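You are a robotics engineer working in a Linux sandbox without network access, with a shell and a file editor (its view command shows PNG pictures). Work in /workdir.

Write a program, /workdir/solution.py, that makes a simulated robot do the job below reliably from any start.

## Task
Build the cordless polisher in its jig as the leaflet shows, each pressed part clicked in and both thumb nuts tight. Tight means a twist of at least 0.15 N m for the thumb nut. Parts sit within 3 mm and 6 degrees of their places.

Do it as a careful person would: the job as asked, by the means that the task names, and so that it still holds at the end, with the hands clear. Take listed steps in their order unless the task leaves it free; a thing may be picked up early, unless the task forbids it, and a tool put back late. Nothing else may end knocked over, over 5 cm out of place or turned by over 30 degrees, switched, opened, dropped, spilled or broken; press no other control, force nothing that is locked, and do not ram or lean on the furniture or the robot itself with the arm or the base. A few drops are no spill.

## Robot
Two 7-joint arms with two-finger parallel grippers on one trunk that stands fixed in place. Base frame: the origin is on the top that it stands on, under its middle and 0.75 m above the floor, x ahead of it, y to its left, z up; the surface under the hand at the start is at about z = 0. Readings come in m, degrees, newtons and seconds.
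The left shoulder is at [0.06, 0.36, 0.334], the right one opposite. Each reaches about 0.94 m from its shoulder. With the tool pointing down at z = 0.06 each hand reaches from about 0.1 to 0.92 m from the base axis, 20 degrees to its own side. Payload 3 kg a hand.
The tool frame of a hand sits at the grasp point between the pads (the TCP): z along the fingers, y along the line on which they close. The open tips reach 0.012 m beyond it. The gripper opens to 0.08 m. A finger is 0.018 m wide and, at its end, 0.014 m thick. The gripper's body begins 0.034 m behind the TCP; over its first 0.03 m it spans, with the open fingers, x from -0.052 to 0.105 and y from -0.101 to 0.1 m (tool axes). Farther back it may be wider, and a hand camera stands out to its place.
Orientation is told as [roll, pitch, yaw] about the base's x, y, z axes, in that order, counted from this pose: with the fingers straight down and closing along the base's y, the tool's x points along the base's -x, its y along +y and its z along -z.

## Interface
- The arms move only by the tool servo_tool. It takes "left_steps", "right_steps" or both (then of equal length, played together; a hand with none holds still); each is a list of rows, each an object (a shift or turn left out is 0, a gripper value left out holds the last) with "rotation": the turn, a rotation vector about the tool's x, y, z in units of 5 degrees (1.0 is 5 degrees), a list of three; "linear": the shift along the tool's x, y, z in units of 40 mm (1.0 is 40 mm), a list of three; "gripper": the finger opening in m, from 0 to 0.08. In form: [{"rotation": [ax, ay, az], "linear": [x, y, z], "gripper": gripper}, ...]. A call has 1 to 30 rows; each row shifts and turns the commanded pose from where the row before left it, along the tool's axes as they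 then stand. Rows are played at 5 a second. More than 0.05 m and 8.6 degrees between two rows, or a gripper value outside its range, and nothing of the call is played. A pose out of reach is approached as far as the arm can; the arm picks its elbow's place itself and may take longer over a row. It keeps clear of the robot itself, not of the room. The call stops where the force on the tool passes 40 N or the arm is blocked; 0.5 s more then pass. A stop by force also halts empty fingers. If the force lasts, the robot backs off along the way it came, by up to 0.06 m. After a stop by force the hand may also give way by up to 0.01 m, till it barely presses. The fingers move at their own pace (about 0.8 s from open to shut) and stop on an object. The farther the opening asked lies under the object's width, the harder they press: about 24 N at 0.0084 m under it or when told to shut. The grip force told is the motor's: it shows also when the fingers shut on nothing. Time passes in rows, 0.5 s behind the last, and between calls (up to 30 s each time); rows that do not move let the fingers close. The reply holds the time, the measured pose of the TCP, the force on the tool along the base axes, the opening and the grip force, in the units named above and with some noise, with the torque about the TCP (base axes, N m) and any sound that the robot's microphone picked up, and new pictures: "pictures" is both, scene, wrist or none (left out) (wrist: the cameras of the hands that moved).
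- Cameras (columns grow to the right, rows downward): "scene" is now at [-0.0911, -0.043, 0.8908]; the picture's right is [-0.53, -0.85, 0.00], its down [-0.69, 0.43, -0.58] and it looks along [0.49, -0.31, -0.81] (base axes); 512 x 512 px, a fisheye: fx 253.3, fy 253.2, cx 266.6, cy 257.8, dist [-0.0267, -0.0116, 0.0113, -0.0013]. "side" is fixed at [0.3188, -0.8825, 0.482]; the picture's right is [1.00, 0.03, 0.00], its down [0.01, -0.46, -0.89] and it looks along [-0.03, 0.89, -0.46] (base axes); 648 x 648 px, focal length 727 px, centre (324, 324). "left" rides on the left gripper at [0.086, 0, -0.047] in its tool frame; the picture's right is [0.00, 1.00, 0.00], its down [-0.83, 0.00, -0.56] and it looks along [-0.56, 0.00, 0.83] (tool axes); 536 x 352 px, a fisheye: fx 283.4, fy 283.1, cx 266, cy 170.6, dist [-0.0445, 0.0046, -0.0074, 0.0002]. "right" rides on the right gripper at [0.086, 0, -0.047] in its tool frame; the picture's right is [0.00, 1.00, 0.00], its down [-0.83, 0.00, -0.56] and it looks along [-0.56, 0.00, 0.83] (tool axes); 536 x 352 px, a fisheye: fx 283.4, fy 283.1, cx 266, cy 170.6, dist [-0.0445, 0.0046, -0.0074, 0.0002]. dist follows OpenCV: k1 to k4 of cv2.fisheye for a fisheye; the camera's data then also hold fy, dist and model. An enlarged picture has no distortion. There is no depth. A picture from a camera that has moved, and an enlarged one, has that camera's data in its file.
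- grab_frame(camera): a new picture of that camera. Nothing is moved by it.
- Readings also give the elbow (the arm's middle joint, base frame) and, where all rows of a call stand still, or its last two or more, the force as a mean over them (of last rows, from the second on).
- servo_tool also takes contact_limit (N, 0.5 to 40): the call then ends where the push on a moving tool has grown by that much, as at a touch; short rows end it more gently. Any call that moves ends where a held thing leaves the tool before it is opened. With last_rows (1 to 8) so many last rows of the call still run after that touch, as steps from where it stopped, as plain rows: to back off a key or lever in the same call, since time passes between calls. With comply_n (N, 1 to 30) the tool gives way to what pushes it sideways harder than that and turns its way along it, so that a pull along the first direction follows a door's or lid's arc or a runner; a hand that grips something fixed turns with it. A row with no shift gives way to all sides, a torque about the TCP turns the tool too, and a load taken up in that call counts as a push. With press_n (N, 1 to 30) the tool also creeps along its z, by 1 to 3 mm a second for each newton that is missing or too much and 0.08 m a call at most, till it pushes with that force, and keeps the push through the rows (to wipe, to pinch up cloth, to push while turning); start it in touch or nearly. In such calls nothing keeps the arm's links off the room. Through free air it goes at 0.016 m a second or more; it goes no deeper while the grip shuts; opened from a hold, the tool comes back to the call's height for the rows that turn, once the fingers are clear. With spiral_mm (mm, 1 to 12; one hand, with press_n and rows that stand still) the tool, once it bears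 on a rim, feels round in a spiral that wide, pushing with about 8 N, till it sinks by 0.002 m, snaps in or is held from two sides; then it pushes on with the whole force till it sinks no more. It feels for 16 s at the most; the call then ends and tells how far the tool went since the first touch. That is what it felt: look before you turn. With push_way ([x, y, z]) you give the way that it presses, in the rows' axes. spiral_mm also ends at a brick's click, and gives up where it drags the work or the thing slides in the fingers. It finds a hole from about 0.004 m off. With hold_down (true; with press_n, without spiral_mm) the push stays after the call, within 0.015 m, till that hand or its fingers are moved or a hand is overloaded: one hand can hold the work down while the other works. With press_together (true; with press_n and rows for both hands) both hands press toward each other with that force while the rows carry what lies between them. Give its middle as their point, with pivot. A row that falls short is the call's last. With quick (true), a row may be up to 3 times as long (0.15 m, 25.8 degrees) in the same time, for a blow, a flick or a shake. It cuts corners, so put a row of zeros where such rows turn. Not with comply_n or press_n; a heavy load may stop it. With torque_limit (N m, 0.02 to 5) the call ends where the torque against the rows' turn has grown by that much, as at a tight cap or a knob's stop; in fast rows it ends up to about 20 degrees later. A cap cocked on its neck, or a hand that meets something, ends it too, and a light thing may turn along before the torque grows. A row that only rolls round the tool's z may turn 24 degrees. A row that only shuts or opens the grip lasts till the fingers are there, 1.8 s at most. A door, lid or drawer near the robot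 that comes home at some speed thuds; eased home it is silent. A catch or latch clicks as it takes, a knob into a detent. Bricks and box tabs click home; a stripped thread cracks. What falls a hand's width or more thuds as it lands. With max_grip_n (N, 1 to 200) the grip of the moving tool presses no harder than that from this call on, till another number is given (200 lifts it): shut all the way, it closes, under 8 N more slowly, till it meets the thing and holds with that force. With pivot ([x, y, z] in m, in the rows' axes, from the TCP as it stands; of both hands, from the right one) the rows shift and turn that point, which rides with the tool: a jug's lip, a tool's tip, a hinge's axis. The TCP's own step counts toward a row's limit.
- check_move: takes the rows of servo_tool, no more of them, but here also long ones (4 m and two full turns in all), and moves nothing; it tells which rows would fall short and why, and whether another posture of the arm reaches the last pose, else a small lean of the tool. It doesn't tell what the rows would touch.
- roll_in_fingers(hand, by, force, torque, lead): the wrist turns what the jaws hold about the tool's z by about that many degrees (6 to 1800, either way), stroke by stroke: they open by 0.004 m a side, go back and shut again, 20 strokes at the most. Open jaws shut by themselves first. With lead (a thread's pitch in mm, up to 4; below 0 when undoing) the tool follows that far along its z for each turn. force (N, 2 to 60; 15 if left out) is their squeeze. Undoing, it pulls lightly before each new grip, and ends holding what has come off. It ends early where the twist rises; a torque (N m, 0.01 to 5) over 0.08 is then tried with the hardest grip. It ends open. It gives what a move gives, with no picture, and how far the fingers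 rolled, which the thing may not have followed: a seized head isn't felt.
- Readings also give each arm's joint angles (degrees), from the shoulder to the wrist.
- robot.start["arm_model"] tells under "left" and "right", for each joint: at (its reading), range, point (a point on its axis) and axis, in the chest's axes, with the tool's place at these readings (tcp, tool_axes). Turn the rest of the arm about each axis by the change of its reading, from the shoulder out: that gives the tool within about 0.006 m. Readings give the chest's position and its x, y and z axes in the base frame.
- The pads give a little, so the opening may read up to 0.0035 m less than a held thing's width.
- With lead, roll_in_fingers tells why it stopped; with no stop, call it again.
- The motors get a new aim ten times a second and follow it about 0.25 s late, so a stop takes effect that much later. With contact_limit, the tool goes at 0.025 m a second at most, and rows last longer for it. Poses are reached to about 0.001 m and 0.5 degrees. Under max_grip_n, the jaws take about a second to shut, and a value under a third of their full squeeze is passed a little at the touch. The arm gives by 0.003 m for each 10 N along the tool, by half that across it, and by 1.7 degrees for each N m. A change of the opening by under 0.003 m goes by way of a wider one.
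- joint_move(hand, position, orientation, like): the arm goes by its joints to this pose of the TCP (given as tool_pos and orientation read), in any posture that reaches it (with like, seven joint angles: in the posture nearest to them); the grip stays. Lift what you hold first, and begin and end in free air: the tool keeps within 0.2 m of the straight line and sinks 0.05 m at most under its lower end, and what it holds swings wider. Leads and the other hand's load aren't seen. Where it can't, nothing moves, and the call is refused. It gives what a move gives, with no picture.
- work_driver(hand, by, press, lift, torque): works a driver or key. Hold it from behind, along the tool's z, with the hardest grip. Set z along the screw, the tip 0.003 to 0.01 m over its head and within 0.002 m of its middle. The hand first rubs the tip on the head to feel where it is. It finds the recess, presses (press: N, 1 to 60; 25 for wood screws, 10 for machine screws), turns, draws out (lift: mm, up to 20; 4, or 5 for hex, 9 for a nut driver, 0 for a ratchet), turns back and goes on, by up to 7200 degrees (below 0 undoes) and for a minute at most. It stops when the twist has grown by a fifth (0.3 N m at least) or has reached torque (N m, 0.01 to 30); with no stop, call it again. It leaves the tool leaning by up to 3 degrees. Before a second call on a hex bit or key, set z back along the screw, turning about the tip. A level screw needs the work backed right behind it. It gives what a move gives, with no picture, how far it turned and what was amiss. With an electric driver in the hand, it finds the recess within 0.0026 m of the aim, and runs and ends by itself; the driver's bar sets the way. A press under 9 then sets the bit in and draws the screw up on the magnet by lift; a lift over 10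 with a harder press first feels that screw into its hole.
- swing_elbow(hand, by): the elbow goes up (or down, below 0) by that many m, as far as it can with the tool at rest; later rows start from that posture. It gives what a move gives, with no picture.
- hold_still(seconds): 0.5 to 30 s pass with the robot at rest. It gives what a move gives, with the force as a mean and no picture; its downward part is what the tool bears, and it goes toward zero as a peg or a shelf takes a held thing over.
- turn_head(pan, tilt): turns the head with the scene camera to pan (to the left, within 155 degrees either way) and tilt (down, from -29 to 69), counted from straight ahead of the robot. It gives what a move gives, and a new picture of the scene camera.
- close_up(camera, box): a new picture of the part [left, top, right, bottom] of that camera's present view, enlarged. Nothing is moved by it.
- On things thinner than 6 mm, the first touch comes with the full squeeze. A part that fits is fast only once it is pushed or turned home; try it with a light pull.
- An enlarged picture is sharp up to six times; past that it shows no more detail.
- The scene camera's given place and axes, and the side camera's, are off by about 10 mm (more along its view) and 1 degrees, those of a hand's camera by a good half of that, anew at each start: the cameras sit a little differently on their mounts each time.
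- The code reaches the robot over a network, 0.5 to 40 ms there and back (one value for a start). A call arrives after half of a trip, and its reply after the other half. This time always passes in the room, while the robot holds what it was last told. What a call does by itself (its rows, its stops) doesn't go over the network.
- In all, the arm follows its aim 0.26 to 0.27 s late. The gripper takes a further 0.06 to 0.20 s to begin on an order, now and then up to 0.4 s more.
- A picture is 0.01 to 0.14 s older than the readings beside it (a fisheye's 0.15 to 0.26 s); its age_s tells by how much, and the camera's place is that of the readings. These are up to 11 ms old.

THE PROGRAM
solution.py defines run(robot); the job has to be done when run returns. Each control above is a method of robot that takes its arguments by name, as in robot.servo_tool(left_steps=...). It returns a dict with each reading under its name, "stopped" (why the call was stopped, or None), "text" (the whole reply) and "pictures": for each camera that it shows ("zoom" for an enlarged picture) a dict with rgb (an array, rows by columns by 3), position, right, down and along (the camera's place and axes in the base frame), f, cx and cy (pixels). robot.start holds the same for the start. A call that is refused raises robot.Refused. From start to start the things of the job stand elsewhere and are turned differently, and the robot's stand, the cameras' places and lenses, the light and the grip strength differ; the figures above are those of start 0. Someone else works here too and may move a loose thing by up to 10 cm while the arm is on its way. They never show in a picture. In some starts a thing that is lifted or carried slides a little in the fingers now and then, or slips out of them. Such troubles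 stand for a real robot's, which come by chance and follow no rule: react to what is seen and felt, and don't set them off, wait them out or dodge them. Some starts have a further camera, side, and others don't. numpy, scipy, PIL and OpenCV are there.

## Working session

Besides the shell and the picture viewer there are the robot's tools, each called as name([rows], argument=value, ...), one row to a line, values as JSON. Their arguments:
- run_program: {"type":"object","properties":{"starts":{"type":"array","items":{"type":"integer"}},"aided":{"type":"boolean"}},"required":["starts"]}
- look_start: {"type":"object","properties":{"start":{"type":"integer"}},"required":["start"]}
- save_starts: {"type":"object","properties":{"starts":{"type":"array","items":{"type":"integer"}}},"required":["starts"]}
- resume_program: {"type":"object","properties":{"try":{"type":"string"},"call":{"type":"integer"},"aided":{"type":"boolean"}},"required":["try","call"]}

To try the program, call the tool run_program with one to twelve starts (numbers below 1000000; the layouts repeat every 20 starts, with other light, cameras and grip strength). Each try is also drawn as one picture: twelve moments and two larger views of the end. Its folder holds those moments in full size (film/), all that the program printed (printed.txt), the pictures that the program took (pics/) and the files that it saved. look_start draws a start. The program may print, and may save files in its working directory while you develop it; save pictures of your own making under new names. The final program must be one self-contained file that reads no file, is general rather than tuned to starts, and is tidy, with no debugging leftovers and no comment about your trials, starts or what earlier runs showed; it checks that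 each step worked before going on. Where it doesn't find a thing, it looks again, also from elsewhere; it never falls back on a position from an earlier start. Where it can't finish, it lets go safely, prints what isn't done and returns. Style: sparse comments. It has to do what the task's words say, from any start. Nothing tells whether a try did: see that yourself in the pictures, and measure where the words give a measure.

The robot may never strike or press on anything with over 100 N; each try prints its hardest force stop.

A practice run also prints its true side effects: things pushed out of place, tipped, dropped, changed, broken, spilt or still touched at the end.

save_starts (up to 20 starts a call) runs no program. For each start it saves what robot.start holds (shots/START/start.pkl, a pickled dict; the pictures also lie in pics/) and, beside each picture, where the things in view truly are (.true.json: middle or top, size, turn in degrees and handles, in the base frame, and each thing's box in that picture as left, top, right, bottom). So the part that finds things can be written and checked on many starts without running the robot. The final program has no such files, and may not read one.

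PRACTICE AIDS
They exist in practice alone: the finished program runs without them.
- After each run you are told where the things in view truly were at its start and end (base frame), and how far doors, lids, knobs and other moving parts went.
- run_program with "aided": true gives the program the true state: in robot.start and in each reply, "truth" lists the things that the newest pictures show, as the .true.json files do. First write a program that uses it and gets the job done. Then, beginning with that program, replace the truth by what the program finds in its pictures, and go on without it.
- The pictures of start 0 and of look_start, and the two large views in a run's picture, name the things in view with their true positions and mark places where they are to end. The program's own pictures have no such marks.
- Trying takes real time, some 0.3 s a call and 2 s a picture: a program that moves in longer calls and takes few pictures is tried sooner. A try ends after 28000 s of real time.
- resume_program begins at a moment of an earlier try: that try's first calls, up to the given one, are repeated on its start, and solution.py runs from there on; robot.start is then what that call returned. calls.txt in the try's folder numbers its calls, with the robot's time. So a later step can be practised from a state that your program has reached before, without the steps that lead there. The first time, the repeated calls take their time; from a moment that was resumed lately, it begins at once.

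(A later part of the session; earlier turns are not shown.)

```bash
cd /workdir; ls; ls dev runs; wc -l dev/*.py; cat dev/mech.py
```

```text
dev
pics
runs
shots
solution.py
start0
dev:
ba.py
base.py
kin.py
mech.py

runs:
003_start0
004_start0
005_start0
006_start0
007_start0
008_start0
009_start0
010_start0
011_start1
011_start2
011_start3
011_start4
011_start5
011_start6
011_start7
011_start8
   52 dev/ba.py
   66 dev/base.py
   31 dev/kin.py
   74 dev/mech.py
  223 total
import numpy as np, cv2, pickle
from scipy.spatial.transform import Rotation as Rot
np.set_printoptions(suppress=True, precision=1, linewidth=200)
DOWN = np.diag([-1.0, 1.0, -1.0])
def axes(yaw, lean=0):
    return Rot.from_euler('ZY', [yaw, lean], degrees=True).as_matrix() @ DOWN
def save(name, pic):
    cv2.imwrite(name + '.png', pic['rgb'][..., ::-1]); pickle.dump(pic, open(name + '.pkl', 'wb'))
class Arm:
    def __init__(s, robot, hand):
        s.r, s.h = robot, hand; s.sg = 1 if hand == 'right' else -1
        s.take(robot.start if hand + '_tool_pos' in robot.start else robot.hold_still(seconds=.5)); s.sync()
    def take(s, r):
        s.last = r; s.pos = np.array(r[s.h + '_tool_pos']) * 1000
        s.R = Rot.from_euler('xyz', r[s.h + '_orientation'], degrees=True).as_matrix() @ DOWN
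        s.F = np.array(r[s.h + '_force']); s.gap = r[s.h + '_finger_gap'] * 1000
        for l in r['text'].split('\n'):
            if l.startswith('heard'): print('      ***', l, s.pos, r['t'])
        return r
    def sync(s): s.cp, s.cR = s.pos.copy(), s.R.copy()
    def log(s, tag):
        r = s.last
        extra = [l for l in r['text'].split('\n') if not l.startswith(('left', 'right_', 'right joints', 'chest', 'head', 't:', 'heard'))]
        print(f"{tag:10s}", s.pos, r[s.h + '_orientation'], 'F', s.F, 'M', r[s.h + '_moment'], 'gap %.1f' % s.gap, r[s.h + '_gripper_force'], ' | '.join(extra)[:330].replace('the force on the tool changed by as much as was asked; the commanded pose now lies on the row\'s line, as far along as the tool got', 'touch'))
    def servo(s, rows, **kw):
        return s.take(s.r.servo_tool(**{s.h + '_steps': rows}, **kw))
    def go(s, p, R=None, grip=None, step=40, tail=0, **kw):
        p = np.array(p, float); R = s.cR if R is None else R
        rv = Rot.from_matrix(s.cR.T @ R).as_rotvec()
        n = int(max(1, np.ceil(np.linalg.norm(p - s.cp) / step), np.ceil(np.degrees(np.linalg.norm(rv)) / 8)))
        rows = [{'linear': ((s.cR @ Rot.from_rotvec(rv * i / n).as_matrix()).T @ (p - s.cp) / n / 40).tolist(), 'rotation': (np.degrees(rv) / n / 5).tolist()} for i in range(n)] + [{} for _ in range(tail)]
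        if grip is not None: rows[0]['gripper'] = grip / 1000
        for i in range(0, len(rows), 30):
            r = s.servo(rows[i:i + 30], **kw)
            if r['stopped']:
                d = (p - s.cp) / np.linalg.norm(p - s.cp)
                s.cp = s.cp + d * ((s.pos - s.cp) @ d); return r
        s.cp, s.cR = p, R
        return r
    def grip(s, g, **kw): return s.servo([{'gripper': g / 1000}], **kw)
    def jump(s, p, yaw, lean=0):
        d = np.array(p[:2]) - [60, -360 * s.sg]; az = np.degrees(np.arctan2(d[1], d[0])) * s.sg
        r = np.hypot(*d) - 88; h = p[2] + 207 - 334; D = np.hypot(r, h)
        j2 = 90 - np.degrees(np.arctan2(h, r) + np.arccos(np.clip((326.6**2 + D * D - 392.8**2) / (2 * 326.6 * D), -1, 1))) - 14.6
        j4 = 206.7 - np.degrees(np.arccos(np.clip((326.6**2 + 392.8**2 - D * D) / (2 * 326.6 * 392.8), -1, 1)))
        R = axes(yaw, lean)
        s.take(s.r.joint_move(hand=s.h, position=(np.array(p) / 1000).tolist(), orientation=Rot.from_matrix(R @ DOWN).as_euler('xyz', degrees=True).tolist(), like=[az, j2, 0, j4, 0, 180 - j2 - j4, az - yaw * s.sg]))
        s.cp, s.cR = np.array(p, float), R
    def fine(s, p, tol=0.3):
        p = np.array(p, float); off = np.zeros(3)
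        for k in range(5):
            s.go(p + off + [0, 0, 6]); s.go(p + off, step=3)
            e = p - s.pos
            if np.hypot(*e[:2]) < tol: break
            off[:2] += e[:2] * 0.8
        print('   fine', k, e, off)
    def down(s, z, lim=4, step=1.5):
        return s.go([s.cp[0], s.cp[1], z], step=step, contact_limit=lim)
    def up(s, z):
        p = np.array([s.cp[0], s.cp[1], z]); r = s.go(p, step=15)
        if np.linalg.norm(s.pos - p) > 1.5: s.cp = s.pos.copy(); r = s.go(p, step=15)
        return r
    def press(s, n, rows=10, **kw):
        r = s.servo([{} for _ in range(rows)], press_n=n, **kw); s.sync(); return r
    def snap(s, name, box=None):
        if box is None: save(name, s.r.grab_frame(camera=s.h)['pictures'][s.h])
        else:
            p = s.r.close_up(camera=s.h, box=box)['pictures']['zoom']; p['tcp'] = s.pos; save(name, p)
    def pick(s, name, xy, tip, yaw, w, lean=0, fly=110):
        s.go([*xy, fly], axes(yaw, lean), grip=min(80, w + 14)); s.go([*xy, 6 + tip + 12 + 15]); s.fine([*xy, 6 + tip + 12 + 4]); s.down(6 + tip + 12, 5); print('==', name)
        s.grip(0); s.log('grip'); s.held = np.r_[xy, 6] - s.pos
        s.go(s.cp + [0, 0, 15], step=5); s.up(fly); s.snap('hand_' + name, [158, 132, 378, 352])
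    def over(s, xy, z, yaw, lean=0, fly=110):
        s.go([*xy, fly], axes(yaw, lean)); s.go([*xy, z + 12]); s.fine([*xy, z])
```

```bash
cd /workdir; cat dev/ba.py; cat dev/kin.py; cat dev/base.py; cat /tmp/t3.py
```

```text
import numpy as np, cv2, pickle, glob
from scipy.spatial.transform import Rotation as Rot
from scipy.optimize import least_squares
np.set_printoptions(suppress=True,precision=2,linewidth=200)
C0=np.array([[0,1,0],[-0.8262,0,-0.5633],[-0.5633,0,0.8262]]).T
def load(f):
    p=pickle.load(open(f,'rb')); p['name']=f.split('/')[-1][:-4]
    p['C']=np.stack([p['right'],p['down'],p['along']],1); p['p']=p['position']*1000
    p['im']=cv2.GaussianBlur(np.sqrt(p['rgb'].astype('float32')/255),(0,0),1.0)
    return p
def proj(p,P,m):
    C=p['C']@Rot.from_rotvec(np.radians(m[3:])).as_matrix(); c=p['p']+p['C']@m[:3]
    d=(P-c)@C
    return np.stack([p['cx']+p['f']*d[...,0]/d[...,2],p['cy']+p['f']*d[...,1]/d[...,2]],-1)
def circle(r,z,x=0,n=48):
    a=np.arange(n)*2*np.pi/n
    return np.c_[x+r*np.cos(a),r*np.sin(a),a*0+z,-np.sin(a),np.cos(a),a*0]
def rect(l,w,z,x=0,gap=2.5,nl=12,nw=8):
    s=np.linspace(-1,1,nl)*(l/2-gap); t=np.linspace(-1,1,nw)*(w/2-gap); o=[]
    for g in (-1,1):
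        o+= [np.c_[x+s,s*0+g*w/2,s*0+z,s*0+1,s*0,s*0],np.c_[t*0+x+g*l/2,t,t*0+z,t*0,t*0+1,t*0]]
    return np.vstack(o)
def place(E,q):
    R=Rot.from_euler('z',q[3],degrees=True).as_matrix()
    return E[:,:3]@R.T+q[:3],E[:,3:]@R.T
def samp(im,uv):
    return cv2.remap(im,uv[...,0].astype('float32'),uv[...,1].astype('float32'),cv2.INTER_LINEAR,borderMode=cv2.BORDER_REPLICATE)
def frames(p,P,T,m):
    uv=proj(p,P,m); t=proj(p,P+T*.1,m)-uv; t/=np.linalg.norm(t,axis=1)[:,None]
    return uv,t,t[:,::-1]*[1,-1]
def match(p,P,T,m,w):
    uv,t,n=frames(p,P,T,m); s=np.arange(-w-1,w+1.01,.5)
    prof=sum(samp(p['im'],uv[:,None]+s[None,:,None]*n[:,None]+k*t[:,None]) for k in (-2,0,2))/3
    g=np.linalg.norm(prof[:,2:]-prof[:,:-2],axis=2); s=s[1:-1]
    pk=(g[:,1:-1]>=g[:,:-2])&(g[:,1:-1]>g[:,2:])
    sc=pk*g[:,1:-1]*np.exp(-.5*(s[1:-1]/(w*.6))**2); i=sc.argmax(1)+1; r=np.arange(len(i))
    a,b,c=g[r,i-1],g[r,i],g[r,i+1]; d=s[i]+.25*(a-c)/np.minimum(a-2*b+c,-1e-9)
    ok=(sc.max(1)>0)&(b>.008)&(uv>w+2).all(1)&(uv<534-w).all(1)
    return uv+d[:,None]*n,n,ok
def coarse(p,E,q,m,rg=8,st=.4):
    P,T=place(E,q); uv,t,n=frames(p,P,T,m); best=[]
    gx=cv2.Sobel(p['im'],-1,1,0);gy=cv2.Sobel(p['im'],-1,0,1)
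    D=np.array([[a,b,0] for a in np.arange(-rg,rg+.01,st) for b in np.arange(-rg,rg+.01,st)])
    U=proj(p,P[None]+D[:,None],m); ins=((U>2)&(U<533)).all(2)
    g=np.linalg.norm(samp(gx,U)*n[None,:,:1]+samp(gy,U)*n[None,:,1:],axis=2)
    sc=(np.minimum(g,.12)*ins).sum(1)/ins.sum(1).clip(30)
    return D[sc.argmax()]
def draw(p,P,m):
    im=p['rgb'][...,::-1].copy()
    for u in proj(p,P,m): 
        if abs(u).max()<2000: cv2.circle(im,(int(u[0]*16),int(u[1]*16)),16,(0,255,0),-1,cv2.LINE_AA,4)
    return im
import numpy as np, pickle
from scipy.spatial.transform import Rotation as Rot
from scipy.optimize import least_squares
S=pickle.load(open('/workdir/shots/0/start.pkl','rb'))
DOWN=np.diag([-1.,1,-1])
def fk(hand,q,pts=False):
    m=S['arm_model'][hand]
    R=np.eye(3);t=np.zeros(3);P=[]
    for i in range(7):
        a=np.array(m['axis'][i]);a/=np.linalg.norm(a);p=np.array(m['point'][i])
        P.append(R@p+t+[0,0,.334])
        Ri=Rot.from_rotvec(a*np.radians(q[i]-m['at'][i])).as_matrix()
        t=R@(p-Ri@p)+t;R=R@Ri
    pos=R@np.array(m['tcp'])+t+[0,0,.334];A=R@np.array(m['tool_axes']).T
    return (pos,A,P) if pts else (pos,A)
def ik(hand,p,rpy,n=30,seed=0):
    m=S['arm_model'][hand];rg=np.array(m['range'])
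    T=Rot.from_euler('xyz',rpy,degrees=True).as_matrix()@DOWN
    rng=np.random.default_rng(seed);out=[]
    def f(q):
        pos,A=fk(hand,q)
        return np.r_[(pos-p)*100,Rot.from_matrix(A@T.T).as_rotvec()*30]
    for k in range(n):
        r=least_squares(f,rng.uniform(rg[:,0]+1,rg[:,1]-1),bounds=(rg[:,0],rg[:,1]),max_nfev=60)
        if r.cost<1e-4: out.append(r.x)
    return out
if __name__=='__main__':
    np.set_printoptions(suppress=True,precision=2,linewidth=200)
    for hand,p,y in [('right',[.23,-.43,.02],0),('left',[.23,-.43,.02],-90),('left',[.227,.355,.018],0),('right',[.227,.355,.018],90),('right',[.23,-.345,.025],0)]:
        print(hand,p,y)
        for q in ik(hand,np.array(p),[0,0,y],20): print('  ',q.round(0),fk(hand,q,True)[2][3])
import numpy as np, cv2, pickle
from scipy.spatial.transform import Rotation as Rot

DOWN = np.diag([-1.0, 1.0, -1.0])

def tool_axes(rpy):
    return Rot.from_euler('xyz', rpy, degrees=True).as_matrix() @ DOWN

class Arm:
    def __init__(s, robot, hand, st):
        s.r, s.h, s.st = robot, hand, st
    @property
    def pos(s): return np.array(s.st['last'][s.h + '_tool_pos'])
    @property
    def R(s): return tool_axes(s.st['last'][s.h + '_orientation'])
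    def rows(s, p, R, step=0.045, turn=8.0, p0=None, R0=None):
        p0 = s.pos if p0 is None else p0
        R0 = s.R if R0 is None else R0
        rv = Rot.from_matrix(R0.T @ R).as_rotvec()
        n = int(max(1, np.ceil(np.linalg.norm(p - p0) / step), np.ceil(np.degrees(np.linalg.norm(rv)) / turn)))
        out = []
        for i in range(n):
            Ri = R0 @ Rot.from_rotvec(rv * i / n).as_matrix()
            out.append({'linear': (Ri.T @ (p - p0) / n / 0.04).tolist(), 'rotation': (np.degrees(rv) / n / 5).tolist()})
        return out
    def servo(s, rows, **kw):
        r = s.r.servo_tool(**{s.h + '_steps': rows}, **kw)
        s.st['last'] = r
        return r
    def go(s, p, rpy=None, grip=None, **kw):
        R = s.R if rpy is None else tool_axes(rpy)
        rows = s.rows(np.array(p, float), R)
        if grip is not None:
            rows[0]['gripper'] = grip
        for i in range(0, len(rows), 30):
            r = s.servo(rows[i:i + 30], **kw)
        print(s.h, 'go', np.round(p, 4), rpy, '->', r[s.h + '_tool_pos'], r[s.h + '_orientation'], r['stopped'], r[s.h + '_joint angles'])
        return r

def save(name, pic):
    cv2.imwrite(name + '.png', pic['rgb'][..., ::-1])
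    pickle.dump(pic, open(name + '.pkl', 'wb'))

def project(pic, P):
    d = np.asarray(P, float) - pic['position']
    x, y, z = d @ pic['right'], d @ pic['down'], d @ pic['along']
    if pic.get('model') == 'fisheye':
        r = np.hypot(x, y) + 1e-12
        t = np.arctan2(r, z)
        k = pic['dist']
        s = t * (1 + k[0] * t**2 + k[1] * t**4 + k[2] * t**6 + k[3] * t**8) / r
        return np.stack([pic['cx'] + pic['f'] * s * x, pic['cy'] + pic['fy'] * s * y], -1)
    return np.stack([pic['cx'] + pic['f'] * x / z, pic['cy'] + pic['f'] * y / z], -1)

def zoom_at(robot, arm, cam0, P, half, name):
    r = robot.hold_still(seconds=0.5); arm.st['last'] = r
    h = arm.h
    pic = dict(cam0)
    R = arm.R
    pic['position'] = arm.pos + R @ [0.086, 0, -0.047]
    pic['right'], pic['down'], pic['along'] = R @ [0, 1, 0], R @ [-0.8262, 0, -0.5633], R @ [-0.5633, 0, 0.8262]
    u, v = project(pic, P)
    u, v = np.clip(u, half, 536 - half), np.clip(v, half, 352 - half)
    z = robot.close_up(camera=h, box=[int(u - half), int(v - half), int(u + half), int(v + half)])
    p = z['pictures']['zoom']; p['tcp'] = arm.pos; p['R'] = R; p['keys'] = list(z.keys())
    save(name, p)
import sys; sys.path.insert(0,'dev')
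from ba import *
E=[rect(274,56,13,0,14,50,8),rect(268,50,13,0,11,50,8),circle(16.5,10,110),circle(13.25,10,110)]
for x,l,w in ((63,44,28),(0,18,36),(-27,16,24),(-78,68,38)): E+=[rect(l+5.7,w+5.7,11,x,3.5),rect(l+.85,w+.85,11,x,1.5)]
E=np.vstack(E)
out={}
for h in 'RL':
    V=[load(f) for f in sorted(glob.glob(f'runs/006_start0/{h}_sh*.pkl'))]
    q0=np.array([272,-30,6,90.]); x=np.r_[np.zeros(6),q0]
    offs=[coarse(p,E,q0,np.zeros(6),rg=16,st=.5) for p in V]
    for it,w in enumerate([8,8,6,5,4,3,3,2.5,2.5,2]):
        P,T=place(E,x[6:])
        M=[match(p,P+(o if it==0 else 0),T,x[:6],w) for p,o in zip(V,offs)]
        def f(x,sep=False):
            P,T=place(E,x[6:])
            r=[((proj(p,P[ok],x[:6])-u[ok])*n[ok]).sum(1) for p,(u,n,ok) in zip(V,M)]
            if sep: return r
            return np.concatenate(r+[x[:6]/[5,5,5,.6,.6,.6],[(x[8]-6)*(100 if h=='L' else 1)]])
        x=least_squares(f,x,loss='soft_l1' if it<2 else 'cauchy',f_scale=.7).x
        if it in (0,3,9): print(h,it,x,[round(float(np.median(abs(r))),2) for r in f(x,True)])
    out[h]=x
    for p in V:
        y=x[6:].copy()
        for w in (8,5,3,2):
            P,T=place(E,y); u,n,ok=match(p,P,T,x[:6],w)
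            g=lambda y:((proj(p,place(E,y)[0][ok],x[:6])-u[ok])*n[ok]).sum(1)
            y=least_squares(g,y,loss='cauchy',f_scale=.7).x
        print('   ',p['name'],y,np.median(abs(g(y))).round(2))
pickle.dump(out,open('/tmp/cal.pkl','wb'))
```

```bash
cd /workdir; cat solution.py; ls runs/011_start1 runs/006_start0 runs/009_start0 runs/010_start0; ls shots/1; cat shots/1/pics/*scene*.true.json | head -80
```

```text
import numpy as np, cv2, pickle
from scipy.spatial.transform import Rotation as Rot
np.set_printoptions(suppress=True, precision=1, linewidth=200)
DOWN = np.diag([-1.0, 1.0, -1.0])
def axes(yaw, lean=0):
    return Rot.from_euler('ZY', [yaw, lean], degrees=True).as_matrix() @ DOWN
def save(name, pic):
    cv2.imwrite(name + '.png', pic['rgb'][..., ::-1]); pickle.dump(pic, open(name + '.pkl', 'wb'))
class Arm:
    def __init__(s, robot, hand):
        s.r, s.h = robot, hand; s.sg = 1 if hand == 'right' else -1
        s.take(robot.start if hand + '_tool_pos' in robot.start else robot.hold_still(seconds=.5)); s.sync()
    def take(s, r):
        s.last = r; s.pos = np.array(r[s.h + '_tool_pos']) * 1000
        s.R = Rot.from_euler('xyz', r[s.h + '_orientation'], degrees=True).as_matrix() @ DOWN
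        s.F = np.array(r[s.h + '_force']); s.gap = r[s.h + '_finger_gap'] * 1000
        for l in r['text'].split('\n'):
            if l.startswith('heard'): print('      ***', l, s.pos, r['t'])
        return r
    def sync(s): s.cp, s.cR = s.pos.copy(), s.R.copy()
    def log(s, tag):
        r = s.last
        extra = [l for l in r['text'].split('\n') if not l.startswith(('left', 'right_', 'right joints', 'chest', 'head', 't:', 'heard'))]
        print(f"{tag:10s}", s.pos, r[s.h + '_orientation'], 'F', s.F, 'M', r[s.h + '_moment'], 'gap %.1f' % s.gap, r[s.h + '_gripper_force'], ' | '.join(extra)[:330].replace('the force on the tool changed by as much as was asked; the commanded pose now lies on the row\'s line, as far along as the tool got', 'touch'))
    def servo(s, rows, **kw):
        return s.take(s.r.servo_tool(**{s.h + '_steps': rows}, **kw))
    def go(s, p, R=None, grip=None, step=40, tail=0, **kw):
        p = np.array(p, float); R = s.cR if R is None else R
        rv = Rot.from_matrix(s.cR.T @ R).as_rotvec()
        n = int(max(1, np.ceil(np.linalg.norm(p - s.cp) / step), np.ceil(np.degrees(np.linalg.norm(rv)) / 8)))
        rows = [{'linear': ((s.cR @ Rot.from_rotvec(rv * i / n).as_matrix()).T @ (p - s.cp) / n / 40).tolist(), 'rotation': (np.degrees(rv) / n / 5).tolist()} for i in range(n)] + [{} for _ in range(tail)]
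        if grip is not None: rows[0]['gripper'] = grip / 1000
        for i in range(0, len(rows), 30):
            r = s.servo(rows[i:i + 30], **kw)
            if r['stopped']:
                d = (p - s.cp) / np.linalg.norm(p - s.cp)
                s.cp = s.cp + d * ((s.pos - s.cp) @ d); return r
        s.cp, s.cR = p, R
        return r
    def grip(s, g, **kw): return s.servo([{'gripper': g / 1000}], **kw)
    def jump(s, p, yaw, lean=0):
        d = np.array(p[:2]) - [60, -360 * s.sg]; az = np.degrees(np.arctan2(d[1], d[0])) * s.sg
        r = np.hypot(*d) - 88; h = p[2] + 207 - 334; D = np.hypot(r, h)
        j2 = 90 - np.degrees(np.arctan2(h, r) + np.arccos(np.clip((326.6**2 + D * D - 392.8**2) / (2 * 326.6 * D), -1, 1))) - 14.6
        j4 = 206.7 - np.degrees(np.arccos(np.clip((326.6**2 + 392.8**2 - D * D) / (2 * 326.6 * 392.8), -1, 1)))
        R = axes(yaw, lean)
        s.take(s.r.joint_move(hand=s.h, position=(np.array(p) / 1000).tolist(), orientation=Rot.from_matrix(R @ DOWN).as_euler('xyz', degrees=True).tolist(), like=[az, j2, 0, j4, 0, 180 - j2 - j4, az - yaw * s.sg]))
        s.cp, s.cR = np.array(p, float), R
    def fine(s, p, tol=0.3):
        p = np.array(p, float); off = np.zeros(3)
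        for k in range(5):
            s.go(p + off + [0, 0, 6]); s.go(p + off, step=3)
            e = p - s.pos
            if np.hypot(*e[:2]) < tol: break
            off[:2] += e[:2] * 0.8
        print('   fine', k, e, off)
    def down(s, z, lim=4, step=1.5):
        return s.go([s.cp[0], s.cp[1], z], step=step, contact_limit=lim)
    def up(s, z):
        p = np.array([s.cp[0], s.cp[1], z]); r = s.go(p, step=15)
        if np.linalg.norm(s.pos - p) > 1.5: s.cp = s.pos.copy(); r = s.go(p, step=15)
        return r
    def press(s, n, rows=10, **kw):
        r = s.servo([{} for _ in range(rows)], press_n=n, **kw); s.sync(); return r
    def snap(s, name, box=None):
        if box is None: save(name, s.r.grab_frame(camera=s.h)['pictures'][s.h])
        else:
            p = s.r.close_up(camera=s.h, box=box)['pictures']['zoom']; p['tcp'] = s.pos; save(name, p)
    def pick(s, name, xy, tip, yaw, w, lean=0, fly=110):
        s.go([*xy, fly], axes(yaw, lean), grip=min(80, w + 14)); s.go([*xy, 6 + tip + 12 + 15]); s.fine([*xy, 6 + tip + 12 + 4]); s.down(6 + tip + 12, 5); print('==', name)
        s.grip(0); s.log('grip'); s.held = np.r_[xy, 6] - s.pos
        s.go(s.cp + [0, 0, 15], step=5); s.up(fly); s.snap('hand_' + name, [158, 132, 378, 352])
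    def over(s, xy, z, yaw, lean=0, fly=110):
        s.go([*xy, fly], axes(yaw, lean)); s.go([*xy, z + 12]); s.fine([*xy, z])

def run(robot):
    import time
    L, R = Arm(robot, 'left'), Arm(robot, 'right')
    first = abs(robot.start['head pan, tilt'][0] + 27.5) < 0.3
    L.up(420); R.up(420); L.jump([300, 640, 500], 40); R.jump([300, -640, 500], -40)
    r = robot.turn_head(pan=0, tilt=67); save('head', r['pictures']['scene'])
    for i, u in enumerate((195, 266, 337)):
        save(f'head{i}', robot.close_up(camera='scene', box=[u - 56, 258 - 56, u + 56, 258 + 56])['pictures']['zoom'])
    if not first: return
    R.jump([300, -50, 300], 90); R.go([272, 80, 120])
    out = []
    def rec(tag): out.append((tag, R.cp.copy(), R.pos.copy(), R.last['right_orientation'], R.last['right_joint angles'], R.last['t']))
    for ax in range(3):
        for sg in (1, -1):
            for i in range(14):
                R.go(R.cp + np.eye(3)[ax] * 0.25 * sg); rec(f'{ax}{sg:+d}')
    p = np.array([272., 80, 120])
    for d in ([0, 0, 10], [0, 0, 10], [10, 0, 0], [-10, 0, 0], [0, 10, 0], [0, -10, 0], [0, 0, -10], [0, 0, 10]):
        R.go(p + d); R.go(p); rec('back')
    for i in range(16): R.go(R.cp - [0, 0, 2]); rec('desc')
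    pickle.dump(out, open('stick.pkl', 'wb'))
runs/006_start0:
L_button_a.pkl
L_button_a.png
L_button_b.pkl
L_button_b.png
L_nut_a.pkl
L_nut_a.png
L_nut_b.pkl
L_nut_b.png
L_pad_a.pkl
L_pad_a.png
L_pad_b.pkl
L_pad_b.png
L_plate_a.pkl
L_plate_a.png
L_plate_b.pkl
L_plate_b.png
L_sh_-170_-0.1.pkl
L_sh_-170_-0.1.png
L_sh_-170_0.06.pkl
L_sh_-170_0.06.png
L_sh_-90_-0.1.pkl
L_sh_-90_-0.1.png
L_sh_-90_0.06.pkl
L_sh_-90_0.06.png
L_sh_0_-0.1.pkl
L_sh_0_-0.1.png
L_sh_0_0.06.pkl
L_sh_0_0.06.png
L_top1_a.pkl
L_top1_a.png
L_top1_b.pkl
L_top1_b.png
L_top2_a.pkl
L_top2_a.png
L_top2_b.pkl
L_top2_b.png
L_top3_a.pkl
L_top3_a.png
L_top3_b.pkl
L_top3_b.png
L_wheel_a.pkl
L_wheel_a.png
L_wheel_b.pkl
L_wheel_b.png
R_battery_a.pkl
R_battery_a.png
R_battery_b.pkl
R_battery_b.png
R_bearing_a.pkl
R_bearing_a.png
R_bearing_b.pkl
R_bearing_b.png
R_bush_a.pkl
R_bush_a.png
R_bush_b.pkl
R_bush_b.png
R_motor_a.pkl
R_motor_a.png
R_motor_b.pkl
R_motor_b.png
R_ring_a.pkl
R_ring_a.png
R_ring_b.pkl
R_ring_b.png
R_sh_0_-0.02.pkl
R_sh_0_-0.02.png
R_sh_0_-0.1.pkl
R_sh_0_-0.1.png
R_sh_0_0.06.pkl
R_sh_0_0.06.png
R_sh_180_-0.02.pkl
R_sh_180_-0.02.png
R_sh_180_-0.1.pkl
R_sh_180_-0.1.png
R_sh_180_0.06.pkl
R_sh_180_0.06.png
R_sh_90_-0.02.pkl
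R_sh_90_-0.02.png
R_sh_90_-0.1.pkl
R_sh_90_-0.1.png
R_sh_90_0.06.pkl
R_sh_90_0.06.png
R_sh_low.pkl
R_sh_low.png
R_sh_top.pkl
R_sh_top.png
R_speed_a.pkl
R_speed_a.png
R_speed_b.pkl
R_speed_b.png
R_spindle_a.pkl
R_spindle_a.png
R_spindle_b.pkl
R_spindle_b.png
R_switch_a.pkl
R_switch_a.png
R_switch_b.pkl
R_switch_b.png
calls.txt
film.png
printed.txt
solution.py

runs/009_start0:
calls.txt
film
film.png
hand_battery.pkl
hand_battery.png
hand_bearing.pkl
hand_bearing.png
hand_bush.pkl
hand_bush.png
hand_motor.pkl
hand_motor.png
hand_speed.pkl
hand_speed.png
hand_spindle.pkl
hand_spindle.png
hand_switch.pkl
hand_switch.png
pics
printed.txt
s_all.pkl
s_all.png
s_motor.pkl
s_motor.png
solution.py

runs/010_start0:
calls.txt
film
film.png
hand_nut1.pkl
hand_nut1.png
hand_nut2.pkl
hand_nut2.png
hand_top.pkl
hand_top.png
pics
printed.txt
s_nut1.pkl
s_nut1.png
s_nut2.pkl
s_nut2.png
s_top.pkl
s_top.png
solution.py

runs/011_start1:
calls.txt
film
film.png
head.pkl
head.png
head0.pkl
head0.png
head1.pkl
head1.png
head2.pkl
head2.png
pics
printed.txt
solution.py
stick.pkl
pics
start.pkl
{"time_s": 0.0, "things": [{"name": "ball bearing", "centre": [0.307, 0.155, 0.012], "size": [0.026, 0.026, 0.011], "yaw": -90.0, "tilt": 0, "foot_top_z": [0.006, 0.017], "box": [161, 378, 170, 386]}, {"name": "spindle bush", "centre": [0.227, 0.215, 0.012], "size": [0.018, 0.018, 0.012], "yaw": -90.0, "tilt": 0, "foot_top_z": [0.006, 0.018]}, {"name": "motor", "centre": [0.227, 0.285, 0.017], "size": [0.054, 0.028, 0.022], "yaw": -90.0, "tilt": 0, "foot_top_z": [0.006, 0.028], "box": [132, 401, 150, 417]}, {"name": "battery pack", "centre": [0.302, 0.355, 0.016], "size": [0.068, 0.038, 0.02], "yaw": -90.0, "tilt": 0, "foot_top_z": [0.006, 0.026], "box": [110, 385, 132, 407]}, {"name": "top shell", "centre":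 [0.316, -0.327, 0.018], "size": [0.274, 0.056, 0.024], "yaw": -90.0, "tilt": 0, "foot_top_z": [0.006, 0.03], "box": [244, 314, 310, 354]}, {"name": "balance ring", "centre": [0.227, 0.355, 0.012], "size": [0.032, 0.032, 0.012], "yaw": -90.0, "tilt": 0, "foot_top_z": [0.006, 0.018], "box": [120, 408, 132, 420]}, {"name": "geared spindle", "centre": [0.232, 0.155, 0.035], "size": [0.027, 0.027, 0.058], "yaw": -90.0, "tilt": 0, "foot_top_z": [0.006, 0.064], "box": [166, 395, 176, 403]}, {"name": "speed control", "centre": [0.307, 0.215, 0.028], "size": [0.018, 0.036, 0.043], "yaw": -90.0, "tilt": 0, "foot_top_z": [0.006, 0.049], "box": [147, 380, 155, 392]}, {"name": "switch", "centre": [0.307, 0.27, 0.028], "size": [0.016, 0.024, 0.043], "yaw": -90.0, "tilt": 0, "foot_top_z": [0.006, 0.049], "box": [135, 386, 142, 395]}, {"name": "thumb nut", "centre": [0.227, -0.21, 0.012], "size": [0.02, 0.02, 0.012], "yaw": -90.0, "tilt": 0, "foot_top_z": [0.006, 0.018]}, {"name": "thumb nut", "centre": [0.227, -0.265, 0.012], "size": [0.02, 0.02, 0.012], "yaw": -90.0, "tilt": 0, "foot_top_z": [0.006, 0.018]}, {"name": "speed wheel", "centre": [0.209, 0.06, 0.012], "size": [0.016, 0.016, 0.011], "yaw": -90.0, "tilt": 0, "foot_top_z": [0.006, 0.017]}, {"name": "power button", "centre": [0.209, -0.12, 0.012], "size": [0.017, 0.017, 0.012], "yaw": -90.0, "tilt": 0, "foot_top_z": [0.006, 0.018]}, {"name": "backing plate", "centre": [0.23, -0.345, 0.02], "size": [0.05, 0.05, 0.027], "yaw": -90.0, "tilt": 0, "foot_top_z": [0.006, 0.033], "box": [287, 342, 299, 354]}, {"name": "polishing pad", "centre": [0.23, -0.43, 0.017], "size": [0.056, 0.056, 0.022], "yaw": -90.0, "tilt": 0, "foot_top_z": [0.006, 0.028]}, {"name": "white helmet right vent slider", "centre": [0.702, -0.182, 0.246], "handles":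 [[0.702, -0.182, 0.246]], "moves": "slides", "axis": [-0.52, -0.65, 0.55], "now": -0.0, "shut_open": [0.0, 0.009]}]}
```

```bash
cd /workdir; python -c "
import cv2,numpy as np
rows=[]
for s in (1,2,3):
    rows.append(np.hstack([cv2.resize(cv2.imread(f'runs/011_start{s}/{n}.png'),(512,512)) for n in ('head','head0','head1','head2')]))
cv2.imwrite('/tmp/a.png',np.vstack(rows))"
```

```text
(no output)
```

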